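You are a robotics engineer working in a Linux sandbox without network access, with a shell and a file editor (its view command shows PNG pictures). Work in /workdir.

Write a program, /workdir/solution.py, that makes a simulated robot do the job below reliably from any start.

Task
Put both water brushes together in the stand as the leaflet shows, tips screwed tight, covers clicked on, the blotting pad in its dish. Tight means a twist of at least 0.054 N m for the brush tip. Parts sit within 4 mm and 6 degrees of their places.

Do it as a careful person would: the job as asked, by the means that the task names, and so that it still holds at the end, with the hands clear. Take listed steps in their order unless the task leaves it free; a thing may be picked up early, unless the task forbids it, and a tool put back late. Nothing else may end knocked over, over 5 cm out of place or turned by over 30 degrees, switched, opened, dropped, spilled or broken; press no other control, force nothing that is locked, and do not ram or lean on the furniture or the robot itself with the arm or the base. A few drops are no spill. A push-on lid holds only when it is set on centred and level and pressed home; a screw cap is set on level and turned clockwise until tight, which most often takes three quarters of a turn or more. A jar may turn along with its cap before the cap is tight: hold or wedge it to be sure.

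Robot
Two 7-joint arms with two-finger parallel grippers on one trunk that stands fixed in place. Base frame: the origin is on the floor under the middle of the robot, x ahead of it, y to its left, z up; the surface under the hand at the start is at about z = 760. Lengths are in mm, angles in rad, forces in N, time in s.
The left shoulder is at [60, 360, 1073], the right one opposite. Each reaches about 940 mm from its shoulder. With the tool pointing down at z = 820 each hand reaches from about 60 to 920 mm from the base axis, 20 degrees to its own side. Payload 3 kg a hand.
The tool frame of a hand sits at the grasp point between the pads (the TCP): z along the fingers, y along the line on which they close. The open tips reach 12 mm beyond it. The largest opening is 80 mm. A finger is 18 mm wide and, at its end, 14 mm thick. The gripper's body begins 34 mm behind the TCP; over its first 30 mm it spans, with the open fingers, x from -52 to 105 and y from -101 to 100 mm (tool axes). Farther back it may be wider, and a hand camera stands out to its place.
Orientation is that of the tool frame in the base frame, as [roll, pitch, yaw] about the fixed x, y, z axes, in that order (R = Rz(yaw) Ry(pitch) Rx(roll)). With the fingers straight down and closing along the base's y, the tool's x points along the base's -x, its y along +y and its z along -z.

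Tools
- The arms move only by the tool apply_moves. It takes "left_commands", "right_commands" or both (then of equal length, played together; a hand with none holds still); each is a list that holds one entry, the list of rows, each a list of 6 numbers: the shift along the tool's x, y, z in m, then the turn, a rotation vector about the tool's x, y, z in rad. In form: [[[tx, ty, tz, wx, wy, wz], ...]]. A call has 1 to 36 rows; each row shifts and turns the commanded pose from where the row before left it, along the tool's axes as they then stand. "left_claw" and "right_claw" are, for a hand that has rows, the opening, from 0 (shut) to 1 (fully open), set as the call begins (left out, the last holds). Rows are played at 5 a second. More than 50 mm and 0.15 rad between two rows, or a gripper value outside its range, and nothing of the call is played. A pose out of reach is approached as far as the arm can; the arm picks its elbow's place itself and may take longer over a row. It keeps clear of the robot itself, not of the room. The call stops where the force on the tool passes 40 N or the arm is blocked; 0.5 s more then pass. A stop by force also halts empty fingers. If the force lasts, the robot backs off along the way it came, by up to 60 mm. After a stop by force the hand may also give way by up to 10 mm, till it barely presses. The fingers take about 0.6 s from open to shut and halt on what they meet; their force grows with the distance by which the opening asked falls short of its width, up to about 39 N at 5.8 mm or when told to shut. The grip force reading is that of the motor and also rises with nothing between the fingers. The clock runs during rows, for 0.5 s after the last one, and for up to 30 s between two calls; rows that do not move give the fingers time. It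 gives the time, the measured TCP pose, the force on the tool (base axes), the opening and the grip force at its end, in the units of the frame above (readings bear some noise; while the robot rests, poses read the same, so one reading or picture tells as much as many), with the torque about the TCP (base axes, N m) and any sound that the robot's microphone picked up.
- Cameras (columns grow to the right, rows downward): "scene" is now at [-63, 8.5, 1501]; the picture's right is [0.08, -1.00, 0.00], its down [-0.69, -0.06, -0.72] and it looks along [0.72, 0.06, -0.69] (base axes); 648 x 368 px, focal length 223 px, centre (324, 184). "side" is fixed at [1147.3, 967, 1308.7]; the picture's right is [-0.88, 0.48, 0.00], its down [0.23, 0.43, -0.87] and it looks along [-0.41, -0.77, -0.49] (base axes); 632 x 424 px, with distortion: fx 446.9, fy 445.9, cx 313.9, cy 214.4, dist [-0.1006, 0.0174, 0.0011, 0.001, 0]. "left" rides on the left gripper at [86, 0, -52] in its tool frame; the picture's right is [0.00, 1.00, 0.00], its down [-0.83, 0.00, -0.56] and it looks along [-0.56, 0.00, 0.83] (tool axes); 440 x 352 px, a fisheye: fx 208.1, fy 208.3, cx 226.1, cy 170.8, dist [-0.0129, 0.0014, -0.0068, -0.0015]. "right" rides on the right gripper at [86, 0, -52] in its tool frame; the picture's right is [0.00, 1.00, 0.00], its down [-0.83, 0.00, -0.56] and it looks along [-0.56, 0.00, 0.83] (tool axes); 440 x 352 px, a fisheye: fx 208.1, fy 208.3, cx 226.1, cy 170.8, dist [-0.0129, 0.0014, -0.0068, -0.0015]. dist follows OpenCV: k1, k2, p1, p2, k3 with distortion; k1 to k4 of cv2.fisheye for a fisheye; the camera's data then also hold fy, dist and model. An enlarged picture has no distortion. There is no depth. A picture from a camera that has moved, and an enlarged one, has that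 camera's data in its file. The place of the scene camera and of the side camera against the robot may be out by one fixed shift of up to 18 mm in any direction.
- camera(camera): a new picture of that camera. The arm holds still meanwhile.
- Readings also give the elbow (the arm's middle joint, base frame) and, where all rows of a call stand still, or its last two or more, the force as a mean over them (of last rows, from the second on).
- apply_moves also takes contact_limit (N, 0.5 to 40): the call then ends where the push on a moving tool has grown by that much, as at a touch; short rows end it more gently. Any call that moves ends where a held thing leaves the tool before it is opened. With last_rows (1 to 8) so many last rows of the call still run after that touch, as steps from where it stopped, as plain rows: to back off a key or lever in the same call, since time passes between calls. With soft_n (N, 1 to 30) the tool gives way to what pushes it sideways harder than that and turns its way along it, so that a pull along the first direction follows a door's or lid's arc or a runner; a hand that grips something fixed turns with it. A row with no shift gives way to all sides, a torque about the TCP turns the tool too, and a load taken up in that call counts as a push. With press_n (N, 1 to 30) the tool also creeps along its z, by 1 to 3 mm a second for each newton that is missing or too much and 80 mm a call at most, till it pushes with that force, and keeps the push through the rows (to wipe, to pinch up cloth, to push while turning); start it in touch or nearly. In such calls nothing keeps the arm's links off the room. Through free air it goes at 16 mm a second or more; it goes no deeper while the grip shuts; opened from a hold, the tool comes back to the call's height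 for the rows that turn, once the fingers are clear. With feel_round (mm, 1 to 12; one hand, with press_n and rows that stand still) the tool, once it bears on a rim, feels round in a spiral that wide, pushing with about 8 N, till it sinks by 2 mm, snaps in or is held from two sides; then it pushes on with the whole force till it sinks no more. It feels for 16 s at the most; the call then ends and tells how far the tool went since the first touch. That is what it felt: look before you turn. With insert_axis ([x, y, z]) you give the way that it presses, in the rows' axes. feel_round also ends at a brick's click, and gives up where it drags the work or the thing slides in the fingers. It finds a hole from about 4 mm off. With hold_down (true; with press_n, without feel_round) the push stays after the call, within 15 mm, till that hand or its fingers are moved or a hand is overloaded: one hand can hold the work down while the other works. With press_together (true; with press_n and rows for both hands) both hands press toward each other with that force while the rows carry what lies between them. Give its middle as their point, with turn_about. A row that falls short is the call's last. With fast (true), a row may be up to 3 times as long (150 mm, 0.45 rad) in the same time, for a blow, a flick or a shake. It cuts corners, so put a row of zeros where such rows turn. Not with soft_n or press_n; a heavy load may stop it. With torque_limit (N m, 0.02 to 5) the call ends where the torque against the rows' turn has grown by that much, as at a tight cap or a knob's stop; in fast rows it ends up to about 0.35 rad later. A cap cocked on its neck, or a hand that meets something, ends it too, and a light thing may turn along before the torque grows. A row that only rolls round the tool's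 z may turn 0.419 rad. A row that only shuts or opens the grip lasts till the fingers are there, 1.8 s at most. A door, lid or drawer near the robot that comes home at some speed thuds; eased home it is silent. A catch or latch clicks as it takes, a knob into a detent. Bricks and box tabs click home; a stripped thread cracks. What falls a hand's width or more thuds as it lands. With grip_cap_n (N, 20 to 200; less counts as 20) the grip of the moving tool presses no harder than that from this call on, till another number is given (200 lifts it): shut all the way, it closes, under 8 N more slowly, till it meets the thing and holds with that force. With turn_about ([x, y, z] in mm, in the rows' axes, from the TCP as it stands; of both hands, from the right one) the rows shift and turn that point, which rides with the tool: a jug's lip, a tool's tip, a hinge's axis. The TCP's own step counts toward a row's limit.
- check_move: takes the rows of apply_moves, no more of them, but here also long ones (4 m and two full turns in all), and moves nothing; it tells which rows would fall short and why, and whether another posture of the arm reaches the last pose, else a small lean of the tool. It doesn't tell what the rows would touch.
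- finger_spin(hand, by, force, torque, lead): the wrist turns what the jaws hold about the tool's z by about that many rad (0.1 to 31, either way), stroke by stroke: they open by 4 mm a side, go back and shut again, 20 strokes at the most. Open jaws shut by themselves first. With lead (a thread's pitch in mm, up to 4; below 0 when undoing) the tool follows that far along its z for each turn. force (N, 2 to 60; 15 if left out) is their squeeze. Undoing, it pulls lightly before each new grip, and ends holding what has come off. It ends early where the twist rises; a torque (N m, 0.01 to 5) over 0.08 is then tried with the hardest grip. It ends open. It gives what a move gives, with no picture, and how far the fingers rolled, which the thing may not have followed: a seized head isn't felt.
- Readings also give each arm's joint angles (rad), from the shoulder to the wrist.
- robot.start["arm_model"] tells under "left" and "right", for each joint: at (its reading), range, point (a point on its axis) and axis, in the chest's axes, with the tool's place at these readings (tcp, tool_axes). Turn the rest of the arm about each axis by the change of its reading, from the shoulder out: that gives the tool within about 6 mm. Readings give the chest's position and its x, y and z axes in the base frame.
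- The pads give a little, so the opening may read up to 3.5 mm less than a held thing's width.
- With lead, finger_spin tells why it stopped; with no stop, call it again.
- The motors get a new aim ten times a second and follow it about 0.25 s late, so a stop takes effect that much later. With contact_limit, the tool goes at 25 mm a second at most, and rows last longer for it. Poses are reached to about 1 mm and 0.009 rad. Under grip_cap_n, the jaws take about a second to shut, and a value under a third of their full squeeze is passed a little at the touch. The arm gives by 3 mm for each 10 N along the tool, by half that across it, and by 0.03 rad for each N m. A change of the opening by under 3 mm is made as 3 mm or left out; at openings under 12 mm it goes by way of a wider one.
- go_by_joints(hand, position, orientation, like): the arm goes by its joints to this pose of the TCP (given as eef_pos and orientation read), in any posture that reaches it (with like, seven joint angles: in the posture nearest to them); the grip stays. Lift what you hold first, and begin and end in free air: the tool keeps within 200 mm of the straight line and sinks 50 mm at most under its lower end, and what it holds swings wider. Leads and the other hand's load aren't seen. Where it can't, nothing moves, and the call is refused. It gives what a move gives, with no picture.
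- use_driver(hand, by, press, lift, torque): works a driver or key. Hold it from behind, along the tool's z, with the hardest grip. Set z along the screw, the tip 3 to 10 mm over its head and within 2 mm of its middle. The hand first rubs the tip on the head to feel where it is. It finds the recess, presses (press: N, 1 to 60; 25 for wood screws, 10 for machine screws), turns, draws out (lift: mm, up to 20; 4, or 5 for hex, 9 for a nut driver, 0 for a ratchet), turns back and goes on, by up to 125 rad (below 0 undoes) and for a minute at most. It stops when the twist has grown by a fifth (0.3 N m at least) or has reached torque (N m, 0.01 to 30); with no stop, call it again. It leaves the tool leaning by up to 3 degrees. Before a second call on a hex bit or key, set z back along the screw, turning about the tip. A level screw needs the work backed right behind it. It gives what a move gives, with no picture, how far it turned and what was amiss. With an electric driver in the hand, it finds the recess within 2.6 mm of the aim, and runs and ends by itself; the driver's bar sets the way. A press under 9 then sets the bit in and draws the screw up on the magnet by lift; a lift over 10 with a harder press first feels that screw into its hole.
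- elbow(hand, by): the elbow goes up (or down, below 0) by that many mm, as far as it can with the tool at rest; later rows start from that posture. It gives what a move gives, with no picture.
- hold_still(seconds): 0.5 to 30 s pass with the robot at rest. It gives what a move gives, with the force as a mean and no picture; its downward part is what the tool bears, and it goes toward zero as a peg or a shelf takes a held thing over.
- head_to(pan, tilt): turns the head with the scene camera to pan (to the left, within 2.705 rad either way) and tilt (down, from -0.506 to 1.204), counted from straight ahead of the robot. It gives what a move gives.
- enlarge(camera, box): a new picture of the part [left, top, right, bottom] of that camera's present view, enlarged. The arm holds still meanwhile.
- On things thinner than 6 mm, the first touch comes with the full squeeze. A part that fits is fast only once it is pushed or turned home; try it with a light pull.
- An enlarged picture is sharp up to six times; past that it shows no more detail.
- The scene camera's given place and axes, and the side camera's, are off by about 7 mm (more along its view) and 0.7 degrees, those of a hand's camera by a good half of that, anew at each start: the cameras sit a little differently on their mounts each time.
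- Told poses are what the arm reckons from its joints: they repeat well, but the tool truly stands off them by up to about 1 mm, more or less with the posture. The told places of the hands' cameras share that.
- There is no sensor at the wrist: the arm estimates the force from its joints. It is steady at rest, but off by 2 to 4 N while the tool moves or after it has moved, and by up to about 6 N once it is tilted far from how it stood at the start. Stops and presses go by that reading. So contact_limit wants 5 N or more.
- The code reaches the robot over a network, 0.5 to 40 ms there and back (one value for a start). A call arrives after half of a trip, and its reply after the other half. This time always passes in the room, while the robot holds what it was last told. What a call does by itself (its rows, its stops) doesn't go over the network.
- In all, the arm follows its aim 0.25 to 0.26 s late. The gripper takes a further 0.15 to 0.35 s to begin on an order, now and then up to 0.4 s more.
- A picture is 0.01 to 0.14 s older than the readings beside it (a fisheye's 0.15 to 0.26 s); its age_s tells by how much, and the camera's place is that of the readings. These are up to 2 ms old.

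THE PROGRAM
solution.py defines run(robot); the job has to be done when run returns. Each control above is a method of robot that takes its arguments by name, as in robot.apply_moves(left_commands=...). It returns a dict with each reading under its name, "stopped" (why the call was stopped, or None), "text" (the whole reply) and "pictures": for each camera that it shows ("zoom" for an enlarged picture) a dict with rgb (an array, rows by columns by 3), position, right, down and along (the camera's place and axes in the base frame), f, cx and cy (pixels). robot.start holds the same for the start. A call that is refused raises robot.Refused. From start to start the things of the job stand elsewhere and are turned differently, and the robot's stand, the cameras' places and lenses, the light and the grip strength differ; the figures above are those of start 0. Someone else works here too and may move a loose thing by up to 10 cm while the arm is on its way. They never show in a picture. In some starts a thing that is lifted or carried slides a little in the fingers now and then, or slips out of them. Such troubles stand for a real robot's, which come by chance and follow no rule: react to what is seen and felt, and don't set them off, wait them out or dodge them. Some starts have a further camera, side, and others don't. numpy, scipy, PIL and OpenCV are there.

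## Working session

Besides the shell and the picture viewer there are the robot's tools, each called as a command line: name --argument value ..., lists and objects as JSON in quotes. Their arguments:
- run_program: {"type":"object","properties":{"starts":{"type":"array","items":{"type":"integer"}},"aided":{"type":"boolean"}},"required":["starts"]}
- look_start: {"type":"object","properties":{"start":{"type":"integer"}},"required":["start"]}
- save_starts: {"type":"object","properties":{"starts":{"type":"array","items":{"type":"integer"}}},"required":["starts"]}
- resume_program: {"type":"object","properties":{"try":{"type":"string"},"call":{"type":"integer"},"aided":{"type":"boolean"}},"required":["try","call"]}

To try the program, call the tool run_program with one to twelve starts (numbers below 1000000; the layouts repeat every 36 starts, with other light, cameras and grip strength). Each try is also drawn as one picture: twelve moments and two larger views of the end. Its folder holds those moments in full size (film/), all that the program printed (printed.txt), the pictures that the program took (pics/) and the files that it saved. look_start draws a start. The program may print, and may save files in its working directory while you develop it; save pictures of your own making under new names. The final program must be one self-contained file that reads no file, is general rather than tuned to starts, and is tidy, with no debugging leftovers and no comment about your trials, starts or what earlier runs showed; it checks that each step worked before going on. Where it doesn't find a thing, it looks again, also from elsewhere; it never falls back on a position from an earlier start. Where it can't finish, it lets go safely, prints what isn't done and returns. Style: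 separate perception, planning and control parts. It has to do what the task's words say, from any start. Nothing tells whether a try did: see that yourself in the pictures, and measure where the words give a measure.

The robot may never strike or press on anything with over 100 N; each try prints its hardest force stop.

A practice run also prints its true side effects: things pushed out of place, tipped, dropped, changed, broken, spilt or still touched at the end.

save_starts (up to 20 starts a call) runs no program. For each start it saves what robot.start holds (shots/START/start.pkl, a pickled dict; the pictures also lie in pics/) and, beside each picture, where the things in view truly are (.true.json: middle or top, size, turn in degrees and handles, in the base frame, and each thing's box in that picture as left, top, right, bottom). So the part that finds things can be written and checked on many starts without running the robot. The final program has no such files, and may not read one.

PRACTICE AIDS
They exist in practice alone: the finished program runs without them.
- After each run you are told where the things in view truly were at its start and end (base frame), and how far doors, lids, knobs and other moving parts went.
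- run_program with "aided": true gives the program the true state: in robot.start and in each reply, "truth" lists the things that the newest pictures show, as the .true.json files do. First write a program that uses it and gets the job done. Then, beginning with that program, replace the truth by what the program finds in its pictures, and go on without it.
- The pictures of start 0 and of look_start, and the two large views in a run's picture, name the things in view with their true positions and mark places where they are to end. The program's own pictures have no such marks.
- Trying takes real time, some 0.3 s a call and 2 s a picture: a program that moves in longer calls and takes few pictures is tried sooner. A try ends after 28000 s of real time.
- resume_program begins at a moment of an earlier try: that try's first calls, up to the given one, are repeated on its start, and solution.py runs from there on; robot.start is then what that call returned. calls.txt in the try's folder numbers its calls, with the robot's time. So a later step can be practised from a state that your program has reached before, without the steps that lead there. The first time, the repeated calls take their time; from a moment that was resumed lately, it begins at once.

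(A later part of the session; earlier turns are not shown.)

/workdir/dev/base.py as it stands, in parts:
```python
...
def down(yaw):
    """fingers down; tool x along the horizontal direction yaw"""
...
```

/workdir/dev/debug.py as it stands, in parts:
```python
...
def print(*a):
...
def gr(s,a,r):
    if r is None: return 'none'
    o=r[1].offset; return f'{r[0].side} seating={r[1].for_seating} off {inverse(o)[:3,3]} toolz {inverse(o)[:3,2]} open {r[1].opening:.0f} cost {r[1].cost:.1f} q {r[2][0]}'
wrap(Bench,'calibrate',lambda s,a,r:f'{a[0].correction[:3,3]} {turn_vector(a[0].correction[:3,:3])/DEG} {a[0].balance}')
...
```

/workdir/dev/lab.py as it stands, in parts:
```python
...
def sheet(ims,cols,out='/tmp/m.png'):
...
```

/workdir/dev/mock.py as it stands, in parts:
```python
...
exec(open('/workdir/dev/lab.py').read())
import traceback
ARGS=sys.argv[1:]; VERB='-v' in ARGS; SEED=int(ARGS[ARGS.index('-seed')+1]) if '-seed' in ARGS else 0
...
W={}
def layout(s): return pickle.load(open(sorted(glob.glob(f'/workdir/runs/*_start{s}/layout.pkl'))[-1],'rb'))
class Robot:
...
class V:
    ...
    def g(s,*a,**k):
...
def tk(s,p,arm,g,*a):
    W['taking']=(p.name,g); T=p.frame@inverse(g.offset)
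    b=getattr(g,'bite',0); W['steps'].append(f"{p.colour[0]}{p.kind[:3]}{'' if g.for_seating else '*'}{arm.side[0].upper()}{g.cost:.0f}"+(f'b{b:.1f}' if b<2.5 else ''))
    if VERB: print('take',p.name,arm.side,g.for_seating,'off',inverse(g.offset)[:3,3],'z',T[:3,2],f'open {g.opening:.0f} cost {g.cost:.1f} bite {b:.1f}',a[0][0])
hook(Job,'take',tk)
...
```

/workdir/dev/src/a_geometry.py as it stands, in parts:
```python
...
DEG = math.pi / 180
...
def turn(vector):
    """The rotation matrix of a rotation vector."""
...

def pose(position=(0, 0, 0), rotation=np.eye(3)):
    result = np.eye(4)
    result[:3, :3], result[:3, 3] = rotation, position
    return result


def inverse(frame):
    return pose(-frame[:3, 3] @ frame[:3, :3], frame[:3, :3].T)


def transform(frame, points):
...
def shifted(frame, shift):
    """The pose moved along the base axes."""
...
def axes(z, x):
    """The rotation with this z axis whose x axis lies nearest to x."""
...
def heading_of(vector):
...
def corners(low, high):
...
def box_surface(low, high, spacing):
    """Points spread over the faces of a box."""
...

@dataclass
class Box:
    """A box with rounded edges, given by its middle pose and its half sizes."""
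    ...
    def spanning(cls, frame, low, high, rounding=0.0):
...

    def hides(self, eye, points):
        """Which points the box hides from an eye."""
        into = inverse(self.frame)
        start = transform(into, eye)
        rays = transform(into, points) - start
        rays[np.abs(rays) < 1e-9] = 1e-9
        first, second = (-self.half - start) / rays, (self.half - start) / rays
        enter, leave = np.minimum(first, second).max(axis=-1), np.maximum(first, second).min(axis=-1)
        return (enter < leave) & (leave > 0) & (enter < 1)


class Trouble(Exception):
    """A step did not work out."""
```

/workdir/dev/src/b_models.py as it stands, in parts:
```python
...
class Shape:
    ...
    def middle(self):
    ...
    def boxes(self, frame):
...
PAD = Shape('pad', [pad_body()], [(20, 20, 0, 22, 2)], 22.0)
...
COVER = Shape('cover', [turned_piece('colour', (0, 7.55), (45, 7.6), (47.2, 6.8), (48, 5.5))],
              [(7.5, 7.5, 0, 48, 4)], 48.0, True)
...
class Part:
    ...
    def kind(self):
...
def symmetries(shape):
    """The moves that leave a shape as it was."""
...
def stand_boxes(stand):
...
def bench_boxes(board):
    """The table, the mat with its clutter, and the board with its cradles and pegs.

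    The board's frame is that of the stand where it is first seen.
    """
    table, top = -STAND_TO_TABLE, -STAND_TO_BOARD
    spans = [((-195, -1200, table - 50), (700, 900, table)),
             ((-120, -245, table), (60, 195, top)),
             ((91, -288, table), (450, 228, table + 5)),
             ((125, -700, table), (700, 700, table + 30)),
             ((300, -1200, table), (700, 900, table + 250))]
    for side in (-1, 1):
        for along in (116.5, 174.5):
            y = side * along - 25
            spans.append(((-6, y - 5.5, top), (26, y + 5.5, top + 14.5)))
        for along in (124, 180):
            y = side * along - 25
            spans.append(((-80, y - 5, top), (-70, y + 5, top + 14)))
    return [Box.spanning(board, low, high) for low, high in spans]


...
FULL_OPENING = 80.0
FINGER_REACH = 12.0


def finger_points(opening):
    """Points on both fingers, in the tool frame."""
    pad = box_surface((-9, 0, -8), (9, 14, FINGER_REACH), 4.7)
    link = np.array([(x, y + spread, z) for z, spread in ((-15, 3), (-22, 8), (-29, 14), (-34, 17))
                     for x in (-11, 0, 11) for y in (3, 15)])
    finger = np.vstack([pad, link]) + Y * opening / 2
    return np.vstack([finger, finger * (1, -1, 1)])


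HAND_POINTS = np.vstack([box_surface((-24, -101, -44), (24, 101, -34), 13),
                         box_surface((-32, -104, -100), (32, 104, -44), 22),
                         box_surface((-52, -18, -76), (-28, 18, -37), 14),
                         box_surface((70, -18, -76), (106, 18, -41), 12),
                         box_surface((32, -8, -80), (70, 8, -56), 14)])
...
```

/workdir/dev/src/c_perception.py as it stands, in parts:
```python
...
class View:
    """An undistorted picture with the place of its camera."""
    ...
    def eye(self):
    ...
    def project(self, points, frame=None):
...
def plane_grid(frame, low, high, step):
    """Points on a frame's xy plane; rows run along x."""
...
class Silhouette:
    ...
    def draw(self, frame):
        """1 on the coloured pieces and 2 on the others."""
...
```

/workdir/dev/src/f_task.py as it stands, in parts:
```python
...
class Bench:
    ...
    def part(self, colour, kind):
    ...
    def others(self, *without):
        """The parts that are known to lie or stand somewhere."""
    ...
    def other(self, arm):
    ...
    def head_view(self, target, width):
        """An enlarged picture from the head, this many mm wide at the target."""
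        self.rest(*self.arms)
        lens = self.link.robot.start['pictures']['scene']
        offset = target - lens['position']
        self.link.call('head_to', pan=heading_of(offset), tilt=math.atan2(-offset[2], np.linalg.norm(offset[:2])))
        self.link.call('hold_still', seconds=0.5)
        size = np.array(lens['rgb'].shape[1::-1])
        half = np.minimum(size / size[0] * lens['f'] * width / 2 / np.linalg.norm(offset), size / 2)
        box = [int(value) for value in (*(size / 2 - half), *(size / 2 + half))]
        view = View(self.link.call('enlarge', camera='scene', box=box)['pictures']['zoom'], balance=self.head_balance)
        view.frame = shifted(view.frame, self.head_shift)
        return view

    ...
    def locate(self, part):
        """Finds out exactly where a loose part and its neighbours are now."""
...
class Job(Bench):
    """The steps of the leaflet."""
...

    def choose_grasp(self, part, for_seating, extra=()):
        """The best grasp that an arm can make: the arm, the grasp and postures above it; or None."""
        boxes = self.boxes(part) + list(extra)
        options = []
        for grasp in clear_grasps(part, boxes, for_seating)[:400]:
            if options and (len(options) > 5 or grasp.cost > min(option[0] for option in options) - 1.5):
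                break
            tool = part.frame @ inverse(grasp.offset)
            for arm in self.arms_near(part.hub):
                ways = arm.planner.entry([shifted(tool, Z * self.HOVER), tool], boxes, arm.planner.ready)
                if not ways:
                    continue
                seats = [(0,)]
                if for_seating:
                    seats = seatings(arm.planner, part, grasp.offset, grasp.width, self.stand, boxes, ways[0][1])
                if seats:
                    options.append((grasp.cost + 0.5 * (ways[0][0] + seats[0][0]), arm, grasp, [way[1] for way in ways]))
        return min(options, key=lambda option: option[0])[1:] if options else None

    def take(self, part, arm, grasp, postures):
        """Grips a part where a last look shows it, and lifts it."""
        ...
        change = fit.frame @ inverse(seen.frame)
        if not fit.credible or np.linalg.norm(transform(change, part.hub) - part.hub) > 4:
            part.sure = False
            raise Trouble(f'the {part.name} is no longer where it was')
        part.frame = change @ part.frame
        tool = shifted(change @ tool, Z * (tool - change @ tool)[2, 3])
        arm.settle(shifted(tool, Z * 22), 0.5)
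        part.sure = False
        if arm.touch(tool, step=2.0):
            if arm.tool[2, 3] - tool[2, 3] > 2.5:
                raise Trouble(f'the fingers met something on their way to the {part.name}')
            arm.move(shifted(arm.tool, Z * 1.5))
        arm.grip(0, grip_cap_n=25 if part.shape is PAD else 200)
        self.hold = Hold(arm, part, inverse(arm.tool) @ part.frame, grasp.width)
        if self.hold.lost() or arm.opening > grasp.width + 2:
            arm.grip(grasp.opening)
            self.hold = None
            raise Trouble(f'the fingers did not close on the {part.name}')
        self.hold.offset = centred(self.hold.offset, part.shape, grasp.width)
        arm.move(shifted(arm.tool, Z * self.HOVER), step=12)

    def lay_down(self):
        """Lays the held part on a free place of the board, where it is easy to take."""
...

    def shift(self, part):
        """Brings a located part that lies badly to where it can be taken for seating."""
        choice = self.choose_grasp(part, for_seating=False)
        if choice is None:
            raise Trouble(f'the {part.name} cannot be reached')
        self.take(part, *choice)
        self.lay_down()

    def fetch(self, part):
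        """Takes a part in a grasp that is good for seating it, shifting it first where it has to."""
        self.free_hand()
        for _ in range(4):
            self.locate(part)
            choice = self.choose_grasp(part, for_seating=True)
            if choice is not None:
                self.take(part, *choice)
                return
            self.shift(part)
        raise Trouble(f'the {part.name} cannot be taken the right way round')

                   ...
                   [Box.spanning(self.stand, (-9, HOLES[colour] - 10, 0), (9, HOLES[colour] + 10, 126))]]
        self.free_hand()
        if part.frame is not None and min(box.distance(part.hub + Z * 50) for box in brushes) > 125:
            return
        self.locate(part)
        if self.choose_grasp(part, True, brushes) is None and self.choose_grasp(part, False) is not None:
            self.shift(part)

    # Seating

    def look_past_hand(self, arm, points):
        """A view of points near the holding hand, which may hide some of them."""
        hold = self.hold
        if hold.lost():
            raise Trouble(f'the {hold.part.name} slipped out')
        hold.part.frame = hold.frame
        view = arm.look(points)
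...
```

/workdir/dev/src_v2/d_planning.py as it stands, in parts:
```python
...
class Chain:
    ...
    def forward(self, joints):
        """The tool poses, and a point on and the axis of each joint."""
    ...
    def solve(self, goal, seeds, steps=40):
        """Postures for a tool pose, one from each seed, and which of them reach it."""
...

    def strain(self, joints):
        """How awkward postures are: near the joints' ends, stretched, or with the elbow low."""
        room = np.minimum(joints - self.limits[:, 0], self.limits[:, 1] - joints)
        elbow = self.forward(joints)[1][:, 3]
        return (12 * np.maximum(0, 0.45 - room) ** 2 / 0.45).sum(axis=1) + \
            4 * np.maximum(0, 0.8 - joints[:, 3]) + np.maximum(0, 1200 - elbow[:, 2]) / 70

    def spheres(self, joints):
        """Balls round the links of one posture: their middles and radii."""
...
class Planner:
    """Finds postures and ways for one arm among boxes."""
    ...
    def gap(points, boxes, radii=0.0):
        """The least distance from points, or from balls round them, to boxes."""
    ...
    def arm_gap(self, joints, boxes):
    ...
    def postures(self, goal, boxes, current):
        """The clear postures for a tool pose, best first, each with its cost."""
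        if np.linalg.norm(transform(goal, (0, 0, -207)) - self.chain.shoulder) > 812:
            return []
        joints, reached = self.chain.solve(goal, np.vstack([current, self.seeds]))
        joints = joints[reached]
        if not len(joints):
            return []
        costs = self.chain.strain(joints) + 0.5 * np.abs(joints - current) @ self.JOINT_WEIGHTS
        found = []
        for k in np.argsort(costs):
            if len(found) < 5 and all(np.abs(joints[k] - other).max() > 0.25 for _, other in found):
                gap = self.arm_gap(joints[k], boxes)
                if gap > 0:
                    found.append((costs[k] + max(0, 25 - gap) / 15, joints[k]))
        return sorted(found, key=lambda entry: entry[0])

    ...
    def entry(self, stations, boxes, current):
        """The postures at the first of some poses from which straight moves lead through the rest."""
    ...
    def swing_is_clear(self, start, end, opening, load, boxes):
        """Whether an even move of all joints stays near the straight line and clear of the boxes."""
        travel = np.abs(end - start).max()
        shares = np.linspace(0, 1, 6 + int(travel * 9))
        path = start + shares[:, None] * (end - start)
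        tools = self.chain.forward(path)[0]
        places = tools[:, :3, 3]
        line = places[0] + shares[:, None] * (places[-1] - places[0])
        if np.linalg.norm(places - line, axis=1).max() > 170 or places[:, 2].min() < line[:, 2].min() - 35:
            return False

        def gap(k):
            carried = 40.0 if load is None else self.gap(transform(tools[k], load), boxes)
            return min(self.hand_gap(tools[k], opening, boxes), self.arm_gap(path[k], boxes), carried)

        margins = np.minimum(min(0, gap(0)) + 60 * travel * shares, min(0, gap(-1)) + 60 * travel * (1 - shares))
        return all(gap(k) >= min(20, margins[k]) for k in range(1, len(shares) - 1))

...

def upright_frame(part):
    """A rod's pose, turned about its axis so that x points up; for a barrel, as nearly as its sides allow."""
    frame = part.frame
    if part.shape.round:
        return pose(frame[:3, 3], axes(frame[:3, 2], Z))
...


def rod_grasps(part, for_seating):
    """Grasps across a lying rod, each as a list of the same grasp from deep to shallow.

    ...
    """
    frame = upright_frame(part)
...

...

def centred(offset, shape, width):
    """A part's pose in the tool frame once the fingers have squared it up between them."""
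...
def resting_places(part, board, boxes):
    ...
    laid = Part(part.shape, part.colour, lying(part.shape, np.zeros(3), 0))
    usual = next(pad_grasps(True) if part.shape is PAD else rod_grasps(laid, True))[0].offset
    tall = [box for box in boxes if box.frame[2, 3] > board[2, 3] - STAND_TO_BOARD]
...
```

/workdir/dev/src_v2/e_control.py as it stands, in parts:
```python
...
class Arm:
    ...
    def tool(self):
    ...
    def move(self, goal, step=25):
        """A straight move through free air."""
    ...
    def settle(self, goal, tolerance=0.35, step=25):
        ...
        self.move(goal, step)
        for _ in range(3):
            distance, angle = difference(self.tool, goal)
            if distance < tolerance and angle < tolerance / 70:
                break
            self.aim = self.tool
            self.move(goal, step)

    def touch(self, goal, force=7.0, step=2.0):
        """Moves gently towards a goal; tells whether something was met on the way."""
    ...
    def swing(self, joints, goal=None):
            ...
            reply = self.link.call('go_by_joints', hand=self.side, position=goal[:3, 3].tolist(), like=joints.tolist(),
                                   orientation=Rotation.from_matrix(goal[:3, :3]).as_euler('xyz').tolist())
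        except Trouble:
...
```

View /tmp/m.png

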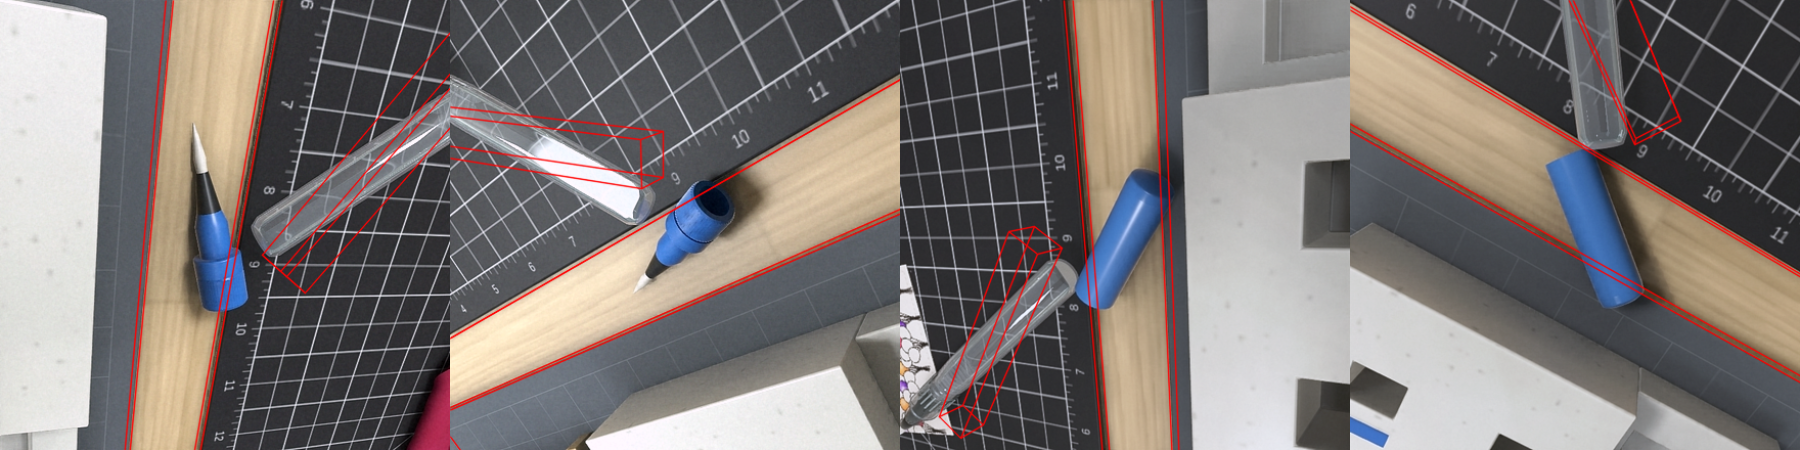

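```bash
cd /workdir && cat > /tmp/edit1.py <<'E'
def sub(f,a,b):
    s=open(f).read(); assert s.count(a)==1,(f,a,s.count(a)); open(f,'w').write(s.replace(a,b))
def cut(f,a,b,new):
    s=open(f).read(); i=s.index(a); j=s.index(b,i); open(f,'w').write(s[:i]+new+s[j:])
A,B,C,D,E,F=[f'/workdir/dev/src/{n}.py' for n in('a_geometry','b_models','c_perception','d_planning','e_control','f_task')]
E
cat > /tmp/e2.py <<'E'
exec(open('/tmp/edit1.py').read())
sub(A,'''def inverse(frame):''','''def poses(positions, rotations):
    result = np.tile(np.eye(4), (len(rotations), 1, 1))
    result[:, :3, :3], result[:, :3, 3] = rotations, positions
    return result


def turns(axis, angles):
    return Rotation.from_rotvec(np.outer(angles, axis)).as_matrix()


def combinations(*choices):
    """All combinations of some choices, as one array for each."""
    return [grid.ravel() for grid in np.meshgrid(*choices, indexing='ij')]


def inverse(frame):''')
cut(A,'''    def hides(self, eye, points):''','''class Trouble''','''    def passage(self, starts, rays):
        """At which multiples of their lengths some rays enter and leave the box, its edges taken as sharp."""
        starts, rays = transform(inverse(self.frame), starts), rays @ self.frame[:3, :3]
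        rays = np.where(np.abs(rays) < 1e-9, 1e-9, rays)
        first, second = (-self.half - starts) / rays, (self.half - starts) / rays
        return np.minimum(first, second).max(axis=-1), np.maximum(first, second).min(axis=-1)

    def hides(self, eye, points):
        """Which points the box hides from an eye."""
        enter, leave = self.passage(eye, points - eye)
        return (enter < leave) & (leave > 0) & (enter < 1)


''')
sub(B,'''    return [Box.spanning(board, low, high) for low, high in spans]''','''    spare_barrel = Box(board @ pose((134, 26, table + 12), turn(Z * 40 * DEG)), np.array([48.5, 7.5, 7.5]), 4)
    return [spare_barrel, *(Box.spanning(board, low, high) for low, high in spans)]''')
sub(B,'''    pad = box_surface((-9, 0, -8), (9, 14, FINGER_REACH), 4.7)
    link = np.array([(x, y + spread, z) for z, spread in ((-15, 3), (-22, 8), (-29, 14), (-34, 17))
                     for x in (-11, 0, 11) for y in (3, 15)])
    finger = np.vstack([pad, link]) + Y * opening / 2
    return np.vstack([finger, finger * (1, -1, 1)])
''','''    finger = FINGER_POINTS + Y * opening / 2
    return np.vstack([finger, finger * (1, -1, 1)])
''')
sub(B,'''FINGER_REACH = 12.0
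''','''FINGER_REACH = 12.0
FINGER_POINTS = np.vstack([box_surface((-9, 0, -8), (9, 14, FINGER_REACH), 4.7),
                           box_surface((-9, 0, FINGER_REACH - 2.5), (9, 14, FINGER_REACH), 2.6),
                           [(x, y + spread, z) for z, spread in ((-15, 3), (-22, 8), (-29, 14), (-34, 17))
                            for x in (-11, 0, 11) for y in (3, 15)]])
''')
cut(D,'''@dataclass
class Grasp:''','''def upright_frame''','''class Relief:
    """The heights of the tops of boxes round a place, for something that comes straight down."""

    def __init__(self, boxes, middle, reach, step, margin):
        self.low, self.step = middle[:2] - reach, step
        ground = plane_grid(np.eye(4), self.low, self.low + 2 * reach, step)
        heights = np.zeros(ground.shape[:2], np.float32)
        for box in boxes:
            cells = (transform(box.frame, corners(-box.half, box.half))[:, :2] - self.low) / step
            window = tuple(slice(max(0, int(low)), max(0, int(high) + 2))
                           for low, high in zip(cells.min(axis=0), cells.max(axis=0)))
            enter, leave = box.passage(ground[window], Z)
            heights[window] = np.maximum(heights[window], np.where(enter < leave, leave, 0))
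        self.heights = cv2.dilate(heights, cv2.getStructuringElement(cv2.MORPH_ELLIPSE, (2 * round(margin / step) + 1,) * 2))

    def clearance(self, tools, points):
        """For each tool pose, the least height over the relief of points in the tool's frame."""
        points = points @ tools[:, :3, :3].transpose(0, 2, 1) + tools[:, None, :3, 3]
        cells = np.clip((points[..., :2] - self.low) / self.step + 0.5, 0, len(self.heights) - 1).astype(int)
        return (points[..., 2] - self.heights[cells[..., 0], cells[..., 1]]).min(axis=1)


@dataclass
class Grasp:
    """A way to take a part: its pose in the tool frame, and the openings before and on it.

    The bite is how far the fingers reach past the line on which they bear.
    """
    offset: np.ndarray
    opening: float
    width: float
    bite: float
    cost: float


@dataclass
class Candidates:
    """Many grasps at once. Those of one family differ only in depth and opening."""
    tools: np.ndarray
    openings: np.ndarray
    widths: np.ndarray
    bites: np.ndarray
    costs: np.ndarray
    families: np.ndarray

    def __getitem__(self, chosen):
        return Candidates(*(column[chosen] for column in vars(self).values()))

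    def __add__(self, other):
        other.families += self.families.max() + 1
        return Candidates(*map(np.concatenate, zip(vars(self).values(), vars(other).values())))


''')
cut(D,'''def rod_grasps(part, for_seating):''','''def centred(''','''SURE_BITE, LEAST_BITE = 2.4, 0.5


def shallowness(bites):
    return np.maximum(0, 6.5 - bites) ** 2 / 5 + 4 * np.maximum(0, SURE_BITE - bites)


def rod_grasps(part, for_seating):
    """Grasps across a lying rod.

    For seating, the camera is on the side of the rod's top and the hand leans that way, so that it
    points a little down when the rod stands. Any other grasp will do to shift the rod.
    """
    frame = upright_frame(part)
    narrow = part.kind == 'barrel' and abs(frame[:3, 0] @ part.frame[:3, 0]) < 0.5
    width, first, last = {'barrel': (13 if narrow else 17, 10, 80), 'tip': (16, 2, 16), 'cover': (15, 2, 44)}[part.kind]
    if for_seating:
        stations = {'barrel': (50, 44, 56), 'tip': (10, 8, 13), 'cover': (26, 31, 21, 36)}[part.kind]
        choices = (14, 7, 21, 0, 28, -7), (0, -8, 8), (0, -18, 18), (0,), stations, (10, 8, 6.5, 5, 3.7, 2.5), (5, 2.5)
    else:
        stations = {'barrel': (44, 34, 54), 'tip': (10, 5, 15, 0, 20), 'cover': (24, 15, 33, 6, 42)}[part.kind]
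        choices = (range(-42, 43, 7), (0, -6, 6, -13, 13, -21, 21), (0, -16, 16, -32, 32), (0, 180), stations,
                   (8, 5, 3.3, 2.2, 1.4, 0.8), (5, 2))
    lean, roll, skew, flip, station, reach, room = combinations(*choices)
    rotations = turns(X, skew * DEG) @ turns(Z, roll * DEG) @ turns(Y, -lean * DEG) @ axes(-X, Z) @ turns(Z, flip * DEG)
    slant = np.abs(lean) * DEG
    depth = FINGER_REACH - reach + np.maximum(0, 6.5 - reach) * 1.5 * np.tan(slant)
    places = np.outer(station, Z) - rotations[:, :, 2] * depth[:, None]
    bites = np.full(len(places), -np.inf)
    for height in np.linspace(first, last, 15):
        x, _, z = ((Z * height - places)[:, None] @ rotations)[:, 0].T
        bites = np.maximum(bites, np.minimum(9 - np.abs(x), FINGER_REACH - z))
    if for_seating:
        bites = np.minimum(bites, FINGER_REACH - depth)
    openings = width / np.cos(skew * DEG) + 18 * np.abs(np.tan(skew * DEG)) + 2 * room
    costs = (np.abs(lean - 12 * for_seating) / 12 + np.abs(roll) / 8 + np.abs(skew) / 9 + np.abs(station - stations[0]) / 8
             + (5 - room) / 2.5 + shallowness(bites) - reach / 100)
    families = np.arange(len(costs)) // (len(choices[-1]) * len(choices[-2]))
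    found = Candidates(frame @ poses(places, rotations), openings, np.full(len(costs), width), bites, costs, families)
    return found[bites >= (SURE_BITE if for_seating else LEAST_BITE)]


def end_grasps(part):
    """Grasps of a lying cover by its two ends, to shift it."""
    lean, flip, aside, depth = combinations(range(-42, 43, 7), (-90, 90), (0, -4, 4, -8, 8), (4, 6, 8, 10, 12))
    rotations = turns(Z, lean * DEG) @ axes(-X, Z) @ turns(Z, flip * DEG)
    places = part.shape.middle + np.outer(aside, Y) - rotations[:, :, 2] * depth[:, None]
    costs = 1 + np.abs(lean) / 15 + np.abs(aside) / 3 + depth / 2
    widths = np.full(len(costs), part.shape.length)
    return Candidates(upright_frame(part) @ poses(places, rotations), widths + 8, widths, FINGER_REACH + 3 - depth,
                      costs, np.arange(len(costs)) // 5)


def pad_grasps(part):
    """Grasps of the pad by two sides that leave the fingers above the dish's rim."""
    twins = np.array(symmetries(PAD))
    twin, lean, room = combinations(range(len(twins)), (0, -12, 12, -25, 25, -45, 45), (7, 3))
    rotations = turns(Y, lean * DEG) @ axes(-Z, X)
    lowest = FINGER_REACH * np.cos(lean * DEG) + 9 * np.abs(np.sin(lean * DEG))
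    places = np.outer(12.5 + lowest, Z) - np.outer(rotations[:, 0, 2] * 6, X)
    widths = np.full(len(twin), 40.0)
    return Candidates(part.frame @ twins[twin] @ poses(places, rotations), widths + 2 * room, widths, widths / 4,
                      np.abs(lean) / 12 + (7 - room) / 3, np.arange(len(twin)) // 2)


def candidate_grasps(part, for_seating):
    """The grasps of a part from above, best first."""
    found = pad_grasps(part) if part.shape is PAD else rod_grasps(part, for_seating)
    if part.shape is COVER and not for_seating:
        found = found + end_grasps(part)
    found = found[found.tools[:, 2, 2] < -0.6]
    return found[np.argsort(found.costs, kind='stable')]


def clear_grasps(part, boxes, for_seating, chains):
    """The grasps of a part within some arms' reach in which the hand touches nothing else, about best first."""
    under_fingers, under_hand = Relief(boxes, part.hub, 90, 0.5, 1.0), Relief(boxes, part.hub, 180, 2.0, 4.0)
    candidates = candidate_grasps(part, for_seating)
    candidates = candidates[np.any([chain.may_reach(candidates.tools) for chain in chains], axis=0)]
    ends = corners((-9, 0, FINGER_REACH), (9, 14, FINGER_REACH))[::2]
    seen = set()
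    for first in range(0, len(candidates.costs), 3000):
        batch = candidates[first:first + 3000]
        for points, share in itertools.product((ends, FINGER_POINTS), (1, 0.5, 0)):
            opening = share * batch.openings + (1 - share) * batch.widths
            clear = [under_fingers.clearance(batch.tools, (points + opening[:, None, None] * Y / 2) * (1, side, 1)) > 0.3
                     for side in (-1, 1)]
            batch = batch[np.all(clear, axis=0)]
        hand_gaps = under_hand.clearance(batch.tools, HAND_POINTS)
        batch.costs += np.maximum(0, 12 - hand_gaps) / 4
        for k in np.argsort(batch.costs):
            if hand_gaps[k] > Planner.HAND_MARGIN and batch.families[k] not in seen:
                seen.add(batch.families[k])
                yield Grasp(inverse(batch.tools[k]) @ part.frame, batch.openings[k], batch.widths[k], batch.bites[k],
                            batch.costs[k])


''')
sub(D,'''    def strain(self, joints):''','''    def may_reach(self, tools):
        """A quick test that rules out tool poses which are too far away."""
        return np.linalg.norm(tools[..., :3, 3] - 207 * tools[..., :3, 2] - self.shoulder, axis=-1) < 812

    def strain(self, joints):''')
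sub(D,'''        if np.linalg.norm(transform(goal, (0, 0, -207)) - self.chain.shoulder) > 812:''','''        if not self.chain.may_reach(goal):''')
sub(D,'''    usual = next(pad_grasps(True) if part.shape is PAD else rod_grasps(laid, True))[0].offset''','''    usual = inverse(candidate_grasps(laid, True).tools[0]) @ laid.frame''')
cut(D,'''        """Whether an even move of all joints stays near''','''        def gap(k):''','''        """Whether an even move of all joints stays clear of the boxes."""
        travel = np.abs(end - start).max()
        shares = np.linspace(0, 1, 6 + int(travel * 9))
        path = start + shares[:, None] * (end - start)
        tools = self.chain.forward(path)[0]

''')
sub(F,'''        for grasp in clear_grasps(part, boxes, for_seating)[:400]:''','''        chains = [arm.planner.chain for arm in self.arms]
        for grasp in itertools.islice(clear_grasps(part, boxes, for_seating, chains), 300):''')
E
cat /tmp/bash_jobs.1000/924aef5c4ba2/stdout; ps aux | grep mock | head -3
```

```text
/workdir/dev/src/f_task.py:102: UserWarning: Gimbal lock detected. Setting third angle to zero since it is not possible to uniquely determine all angles.
  if not self.travel(arm, postures, goal, alone):
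/workdir/dev/src/e_control.py:13: UserWarning: Gimbal lock detected. Setting third angle to zero since it is not possible to uniquely determine all angles.
  reply = getattr(self.robot, name)(**arguments)
0 cpu 50 sw 475 mpadL1b0.0 bbarL0b0.0 obarR0b0.0 btip*R8b0.0 btipR1b0.0 otipR2b0.0 bcov*L8b0.0 bcov*L8b0.0 bcovL2b0.0 ocovL1b0.0 | left arm has no clear way. Done.
1 cpu 118 sw 582 mpadR0b0.0 bbarL1b0.0 bbarL2b0.0 obarR3b0.0 btipL1b0.0 otip*R7b0.0 otipL1b0.0 | left arm has no clear way. x2 blue cover cannot be reached. x14 Giving up: the blue cover cannot be reached. Not done: blue cover, orange cover.
2 cpu 93 sw 478 mpadR0b0.0 otip*R8b0.0 bbarL2b0.0 bbarL3b0.0 | left arm has no clear way. x2 orange barrel cannot be reached. x14 Giving up: the orange barrel cannot be reached. Not done: orange barrel, blue tip, orange tip, blue cover, orange cover.
3 cpu 103 sw 540 mpadL2b0.0 otip*L1b0.0 ocov*L2b0.0 bbarL0b0.0 bbarL2b0.0 obarR0b0.0 | left arm has no clear way. x2 blue tip cannot be reached. x14 Giving up: the blue tip cannot be reached. Not done: blue tip, orange tip, blue cover, orange cover.
4 cpu 94 sw 556 mpadR0b0.0 ocov*R4b0.0 bbarL1b0.0 obarR0b0.0 | blue tip cannot be reached. x14 Giving up: the blue tip cannot be reached. Not done: blue tip, orange tip, blue cover, orange cover.
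/workdir/dev/src/f_task.py:102: UserWarning: Gimbal lock detected. Setting third angle to zero since it is not possible to uniquely determine all angles.
  if not self.travel(arm, postures, goal, alone):
/workdir/dev/src/e_control.py:13: UserWarning: Gimbal lock detected. Setting third angle to zero since it is not possible to uniquely determine all angles.
  reply = getattr(self.robot, name)(**arguments)
6 cpu 74 sw 417 mpadR0b0.0 bcov*L2b0.0 bbarL1b0.0 obarR0b0.0 | blue tip cannot be reached. x14 Giving up: the blue tip cannot be reached. Not done: blue tip, orange tip, blue cover, orange cover.
5 cpu 120 sw 638 mpadR0b0.0 bbarL0b0.0 bbarR2b0.0 obarR0b0.0 btipL2b0.0 otipR2b0.0 | left arm has no clear way. x2 blue cover cannot be reached. x14 Giving up: the blue cover cannot be reached. Not done: blue cover, orange cover.
8 cpu 44 sw 512 mpadR0b0.0 ocov*R2b0.0 bbarL2b0.0 obarR0b0.0 btipL1b0.0 otip*R6b0.0 otipL1b0.0 bcovL1b0.0 ocovL1b0.0 | Done.
10 cpu 67 sw 518 mpadR0b0.0 bbarL0b0.0 bbarR2b0.0 obarR0b0.0 btipR1b0.0 | left arm has no clear way. x2 orange tip cannot be reached. x14 Giving up: the orange tip cannot be reached. Not done: orange tip, blue cover, orange cover.
7 cpu 114 sw 488 mpadR0b0.0 bbarL0b0.0 bbarR2b0.0 obarR0b0.0 btip*L5b0.0 btip*L5b0.0 btip*L6b0.0 btip*L5b0.0 btip*L5b0.0 btip*L3b0.0 btip*L2b0.0 btip*L5b0.0 btip*L5b0.0 btip*L5b0.0 btip*L6b0.0 btip*L2b0.0 | left arm has no clear way. x16 Giving up: the left arm has no clear way. Not done: blue tip, orange tip, blue cover, orange
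9 cpu 154 sw 606 mpadR0b0.0 btip*L2b0.0 otip*R4b0.0 bbar*L2b0.0 bbarL3b0.0 obarR1b0.0 btipR1b0.0 otipR1b0.0 | blue cover cannot be reached. x14 Giving up: the blue cover cannot be reached. Not done: blue cover, orange cover.
11 cpu 39 sw 450 mpadR0b0.0 btip*R8b0.0 bbarL0b0.0 obarR1b0.0 btipR1b0.0 otipR4b0.0 bcovL1b0.0 ocovR2b0.0 | Done.
agent     4105  0.0  0.0   3480   848 ?        R    21:51   0:00 grep mock
```

```bash
cd /workdir && python3 /tmp/e2.py && cat > /tmp/e3.py <<'E'
exec(open('/tmp/edit1.py').read())
sub(F,'''    def choose_grasp(self, part, for_seating, extra=()):
        """The best grasp that an arm can make: the arm, the grasp and postures above it; or None."""
        boxes = self.boxes(part) + list(extra)''','''    def choose_grasp(self, part, for_seating, extra=(), without=()):
        """The best grasp that an arm can make: the arm, the grasp and postures above it; or None."""
        boxes = self.boxes(part, *without) + list(extra)''')
sub(F,'''        if arm.touch(tool, step=2.0):
            if arm.tool[2, 3] - tool[2, 3] > 2.5:
                raise Trouble(f'the fingers met something on their way to the {part.name}')
            arm.move(shifted(arm.tool, Z * 1.5))
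''','''        shallow = grasp.bite < SURE_BITE
        if arm.touch(shifted(tool, Z * 3)) or arm.touch(shifted(tool, Z * -2.5 * shallow), step=0.8):
            if arm.tool[2, 3] - tool[2, 3] > min(2.5, grasp.bite + 0.7):
                raise Trouble(f'the fingers met something on their way to the {part.name}')
            arm.move(shifted(arm.tool, Z * (0.3 if shallow else 1.0)))
''')
cut(F,'''    def shift(self, part):''','''    def fetch(''','''    def in_the_way(self, part):
        """A loose neighbour that keeps the hands from a part and can itself be taken."""
        near = sorted((other for other in self.others(part) if not other.seated),
                      key=lambda other: np.linalg.norm(other.hub - part.hub))
        near = [other for other in near if np.linalg.norm(other.hub - part.hub) < 130]
        for group in [[other] for other in near] + [near] * (len(near) > 1):
            if self.choose_grasp(part, False, without=group):
                for other in group:
                    if self.choose_grasp(other, False):
                        return other
        raise Trouble(f'the {part.name} cannot be reached')

    def shift(self, part):
        """Brings a located part that lies badly to where it can be taken for seating, or else clears its side."""
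        choice = self.choose_grasp(part, for_seating=False)
        if choice is None:
            part = self.in_the_way(part)
            self.locate(part)
            choice = self.choose_grasp(part, for_seating=False)
        if choice is None:
            raise Trouble(f'the {part.name} cannot be reached')
        self.take(part, *choice)
        self.lay_down()

''')
cut(F,'''        self.locate(part)
        if self.choose_grasp(part, True, brushes) is None''','''    # Seating''','''        for _ in range(3):
            self.locate(part)
            if self.choose_grasp(part, True, brushes) or self.choose_grasp(part, False, brushes):
                return
            self.shift(part)

''')
sub(E,'''                                   orientation=Rotation.from_matrix(goal[:3, :3]).as_euler('xyz').tolist())''','''                                   orientation=roll_pitch_yaw(goal[:3, :3]))''')
sub(A,'''def pose(position=''','''def roll_pitch_yaw(rotation):
    yaw = math.atan2(rotation[1, 0], rotation[0, 0])
    rest = turn(-Z * yaw) @ rotation
    return [math.atan2(-rest[1, 2], rest[1, 1]), math.atan2(-rest[2, 0], rest[0, 0]), yaw]


def pose(position=''')
E
python3 /tmp/e3.py && sed -i "s/{'' if g.for_seating else '\*'}/{'*' if traceback.extract_stack()[-3].name=='shift' else ''}/; s/arm.side,g.for_seating,'off'/arm.side,'off'/" dev/mock.py && sed -i 's/ seating={r\[1\].for_seating}/ bite {r[1].bite:.1f}/' dev/debug.py && sed -i "s/^import traceback/import traceback,warnings; warnings.simplefilter('ignore')/" dev/mock.py
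cat > /tmp/g.py <<'E'
import sys; sys.argv=['x']
__name__='m'; exec(open('/workdir/dev/mock.py').read())
def setup(s):
    L=layout(s); W.clear(); W.update(stand=L['stand'],leaflet=L['leaflet'],true=dict(L['parts']),held=None,notes=[],steps=[],rng=np.random.default_rng(0))
    j=Job(Robot(L)); j.stand=j.board=L['stand']; j.leaflet=L['leaflet']
    for p in j.parts: p.frame=L['parts'][p.name]; p.sure=True
    return j
def desc(c):
    if c is None: return '-'
    return f'{c[0].side[0]}{c[1].cost:.0f}'+(f'b{c[1].bite:.1f}' if c[1].bite<2.4 else '')
E
cat > /tmp/h.py <<'E'
import sys; A=sys.argv[1:]
exec(open('/tmp/g.py').read())
for s in map(int,A):
    j=setup(s); out=[]; t=time.process_time()
    for p in j.parts: out.append(f"{p.colour[0]}{p.kind[:3]} {desc(j.choose_grasp(p,True))}/{desc(j.choose_grasp(p,False))}")
    print(s,f'{time.process_time()-t:.0f}s',' '.join(out),flush=True)
E
export OMP_NUM_THREADS=1 OPENBLAS_NUM_THREADS=1; (python3 /tmp/h.py 0 2 4 6 8 10 & python3 /tmp/h.py 1 3 5 7 9 11; wait) 2>&1 | cut -c1-330
```

```text
0 3s mpad l1/l0 bbar -/l3 obar r0/r-0 btip -/r4 otip r2/r1 bcov -/l7 ocov l1/r0
1 4s mpad r0/r0 bbar -/l-0 obar r5/r2 btip l0/l0 otip -/r3 bcov -/- ocov l1/l0
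2 7s mpad r0/r0 bbar -/l-0 obar -/r5 btip l2/l1 otip -/r7 bcov -/r3 ocov r1/r0
3 6s mpad l2/l1 bbar -/l-0 obar r0/r1 btip -/- otip l2/l0 bcov l0/l0 ocov l2/l2
4 3s mpad r0/l0 bbar l0/l1 obar r1/r-0 btip -/r15b1.3 otip l0/r0 bcov r2/r2 ocov -/r3
5 4s mpad r0/l0 bbar l1/l0 obar r0/r-0 btip l3/l1 otip r1/r1 bcov -/r11 ocov r1/r0
6 3s mpad r0/l0 bbar l2/l2 obar r0/r-0 btip -/- otip r0/r0 bcov l2/l2 ocov -/r2
7 4s mpad r0/l0 bbar l0/l-0 obar r0/r-0 btip -/l4 otip r5/r3 bcov r1/l0 ocov r1/r0
8 4s mpad r0/l0 bbar l2/l2 obar r0/r-0 btip l3/l2 otip r5/r4b2.2 bcov l1/l0 ocov l1/l0
9 5s mpad r0/l0 bbar -/l1 obar r0/r-0 btip -/l1 otip r4/r1 bcov -/- ocov r1/r0
10 4s mpad r0/l0 bbar l0/l-0 obar r0/r-0 btip r0/r0 otip -/r3 bcov l2/l2 ocov l0/l0
11 4s mpad r0/l0 bbar l0/l-0 obar r1/r-0 btip -/r2 otip r4/r1 bcov l1/l0 ocov r2/r3
```

```bash
cd /workdir && cat > /tmp/i.py <<'E'
import sys; A=sys.argv[1:]
exec(open('/tmp/g.py').read())
class Any:
    def may_reach(s,t): return np.ones(len(t),bool)
for a in A:
    s,k=map(int,a.split(':')[:2]); seat=a.endswith('s')
    j=setup(s); p=j.parts[k]; B=j.boxes(p)
    print(s,p.name,'rel',transform(inverse(j.board),p.hub),'axis',p.frame[:3,2],'leaflet rel',transform(inverse(j.board),j.leaflet[:3,3]),heading_of(j.leaflet[:3,0])/DEG)
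    G=list(clear_grasps(p,B,seat,[Any()])); ch=[a.planner.chain for a in j.arms]
    G2=list(clear_grasps(p,B,seat,ch)); print(' clear',len(G),'in reach',len(G2),'no leaflet',len(list(clear_grasps(p,bench_boxes(j.board)+stand_boxes(j.stand),seat,ch))))
    T=np.array([p.frame@inverse(g.offset) for g in G]).reshape(-1,4,4)
    if len(T): 
        d=np.linalg.norm(T[:,:3,3]-207*T[:,:3,2]-ch[0].shoulder,axis=1); k=d.argmin(); print(' nearest',d.min(),T[k,:3,2],G[k].bite)
    for g in G2[:6]:
        t=p.frame@inverse(g.offset); o=[]
        for arm in j.arms:
            c=arm.planner.chain; q,ok=c.solve(shifted(t,Z*45),arm.planner.seeds); q2,ok2=c.solve(t,arm.planner.seeds)
            o.append((int(ok.sum()),int(ok2.sum()),round(max([arm.planner.arm_gap(x,B) for x in q2[ok2]],default=-99)),len(arm.planner.entry([shifted(t,Z*45),t],B,arm.planner.ready))))
        print('  ',f'{g.cost:.1f} b{g.bite:.1f}',t[:3,2],t[:3,0],o)
E
python3 /tmp/i.py 1:5 3:3 6:3 9:5 3:1:s 1:1:s
```

```text
1 blue cover rel [ 76.84  87.99 -31.99] axis [ 0.39 -0.92  0.  ] leaflet rel [-113.52  218.37  -40.  ] 2.52632177285394
 clear 294 in reach 36 no leaflet 46
 nearest 755.1384971424908 [ 0.33 -0.35 -0.88] 0.7243082175548299
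   11.7 b1.2 [ 0.1  -0.22 -0.97] [ 0.38 -0.89  0.24] [(0, 0, -99, 0), (0, 0, -99, 0)]
   11.7 b1.2 [ 0.1  -0.22 -0.97] [-0.38  0.89 -0.24] [(0, 0, -99, 0), (0, 0, -99, 0)]
   15.0 b1.1 [ 0.15 -0.19 -0.97] [ 0.61 -0.75  0.24] [(14, 0, -99, 0), (0, 0, -99, 0)]
   15.0 b1.1 [ 0.15 -0.19 -0.97] [-0.61  0.75 -0.24] [(19, 19, -48, 0), (0, 0, -99, 0)]
   16.1 b1.1 [ 0.15 -0.19 -0.97] [ 0.61 -0.75  0.24] [(0, 0, -99, 0), (0, 0, -99, 0)]
   16.2 b1.1 [ 0.15 -0.19 -0.97] [-0.61  0.75 -0.24] [(19, 0, -99, 0), (0, 0, -99, 0)]
3 blue tip rel [ 83.14 -10.46 -32.01] axis [-0.28  0.94 -0.19] leaflet rel [-138.13  251.36  -40.  ] -0.7663845939438926
 clear 51 in reach 0 no leaflet 0
 nearest 836.1020030058531 [ 0.05 -0.18 -0.98] 1.3999999999999968
6 blue tip rel [-50.51 220.55 -32.7 ] axis [-0.95 -0.28 -0.17] leaflet rel [-132.57  289.92  -40.  ] -2.622182404634559
 clear 0 in reach 0 no leaflet 1334
9 blue cover rel [-42.79 153.97 -26.69] axis [-0.96 -0.27  0.  ] leaflet rel [-159.2   234.68  -40.  ] -5.237525754340972
 clear 0 in reach 0 no leaflet 1065
3 blue barrel rel [ 10.58 119.86 -19.5 ] axis [-0.  1.  0.] leaflet rel [-138.13  251.36  -40.  ] -0.7663845939438926
 clear 61 in reach 61 no leaflet 120
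 nearest 717.1716969055702 [ 0.13 -0.07 -0.99] 8.999999999999998
   0.9 b9.0 [-0.04  0.   -1.  ] [-0.  1.  0.] [(21, 21, 26, 2), (0, 0, -99, 0)]
   1.1 b8.0 [-0.04 -0.12 -0.99] [-0.01  0.99 -0.12] [(21, 21, 17, 2), (0, 0, -99, 0)]
   1.5 b9.0 [-0.04  0.12 -0.99] [0.   0.99 0.12] [(21, 21, 39, 3), (0, 0, -99, 0)]
   1.6 b8.0 [-0.04  0.   -1.  ] [-0.  1.  0.] [(21, 21, 29, 2), (0, 0, -99, 0)]
   1.9 b9.0 [ 0.1  0.  -1. ] [-0.  1.  0.] [(21, 21, 40, 3), (0, 0, -99, 0)]
   1.9 b8.0 [-0.18 -0.   -0.98] [-0.  1.  0.] [(21, 21, 5, 0), (0, 0, -99, 0)]
1 blue barrel rel [  9.53 120.65 -19.34] axis [-0.01  1.   -0.  ] leaflet rel [-113.52  218.37  -40.  ] 2.52632177285394
 clear 0 in reach 0 no leaflet 117
```

```bash
cd /workdir && cat > /tmp/j.py <<'E'
exec(open('/tmp/g.py').read())
ims=[]
for s,cam,sc,crop in ((0,'scene',2.4,None),(0,'side',2.2,None)):
    j=setup(s); pic=j.link.robot.start['pictures'][cam]; v=View(pic); im=draw(v,[],sc)
    for a in j.arms:
        M,R=a.planner.chain.spheres(a.joints)
        for k,(m,r) in enumerate(zip(M,R)):
            if k<2: continue
            u=(v.project(m)+.5)*sc; d=transform(inverse(v.frame),m)[2]
            cv2.circle(im,tuple(u.astype(int)),int(r*v.focal/d*sc),(0,0,255) if k in(5,6,7) else (0,200,0),1,cv2.LINE_AA); cv2.putText(im,str(k),tuple(u.astype(int)),0,.5,(255,0,0),1)
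    ims.append(im[0:560,330:1230] if cam=='scene' else im[0:560,200:1100])
sheet(ims,2)
E
python3 /tmp/j.py
```

```text
(no output)
```

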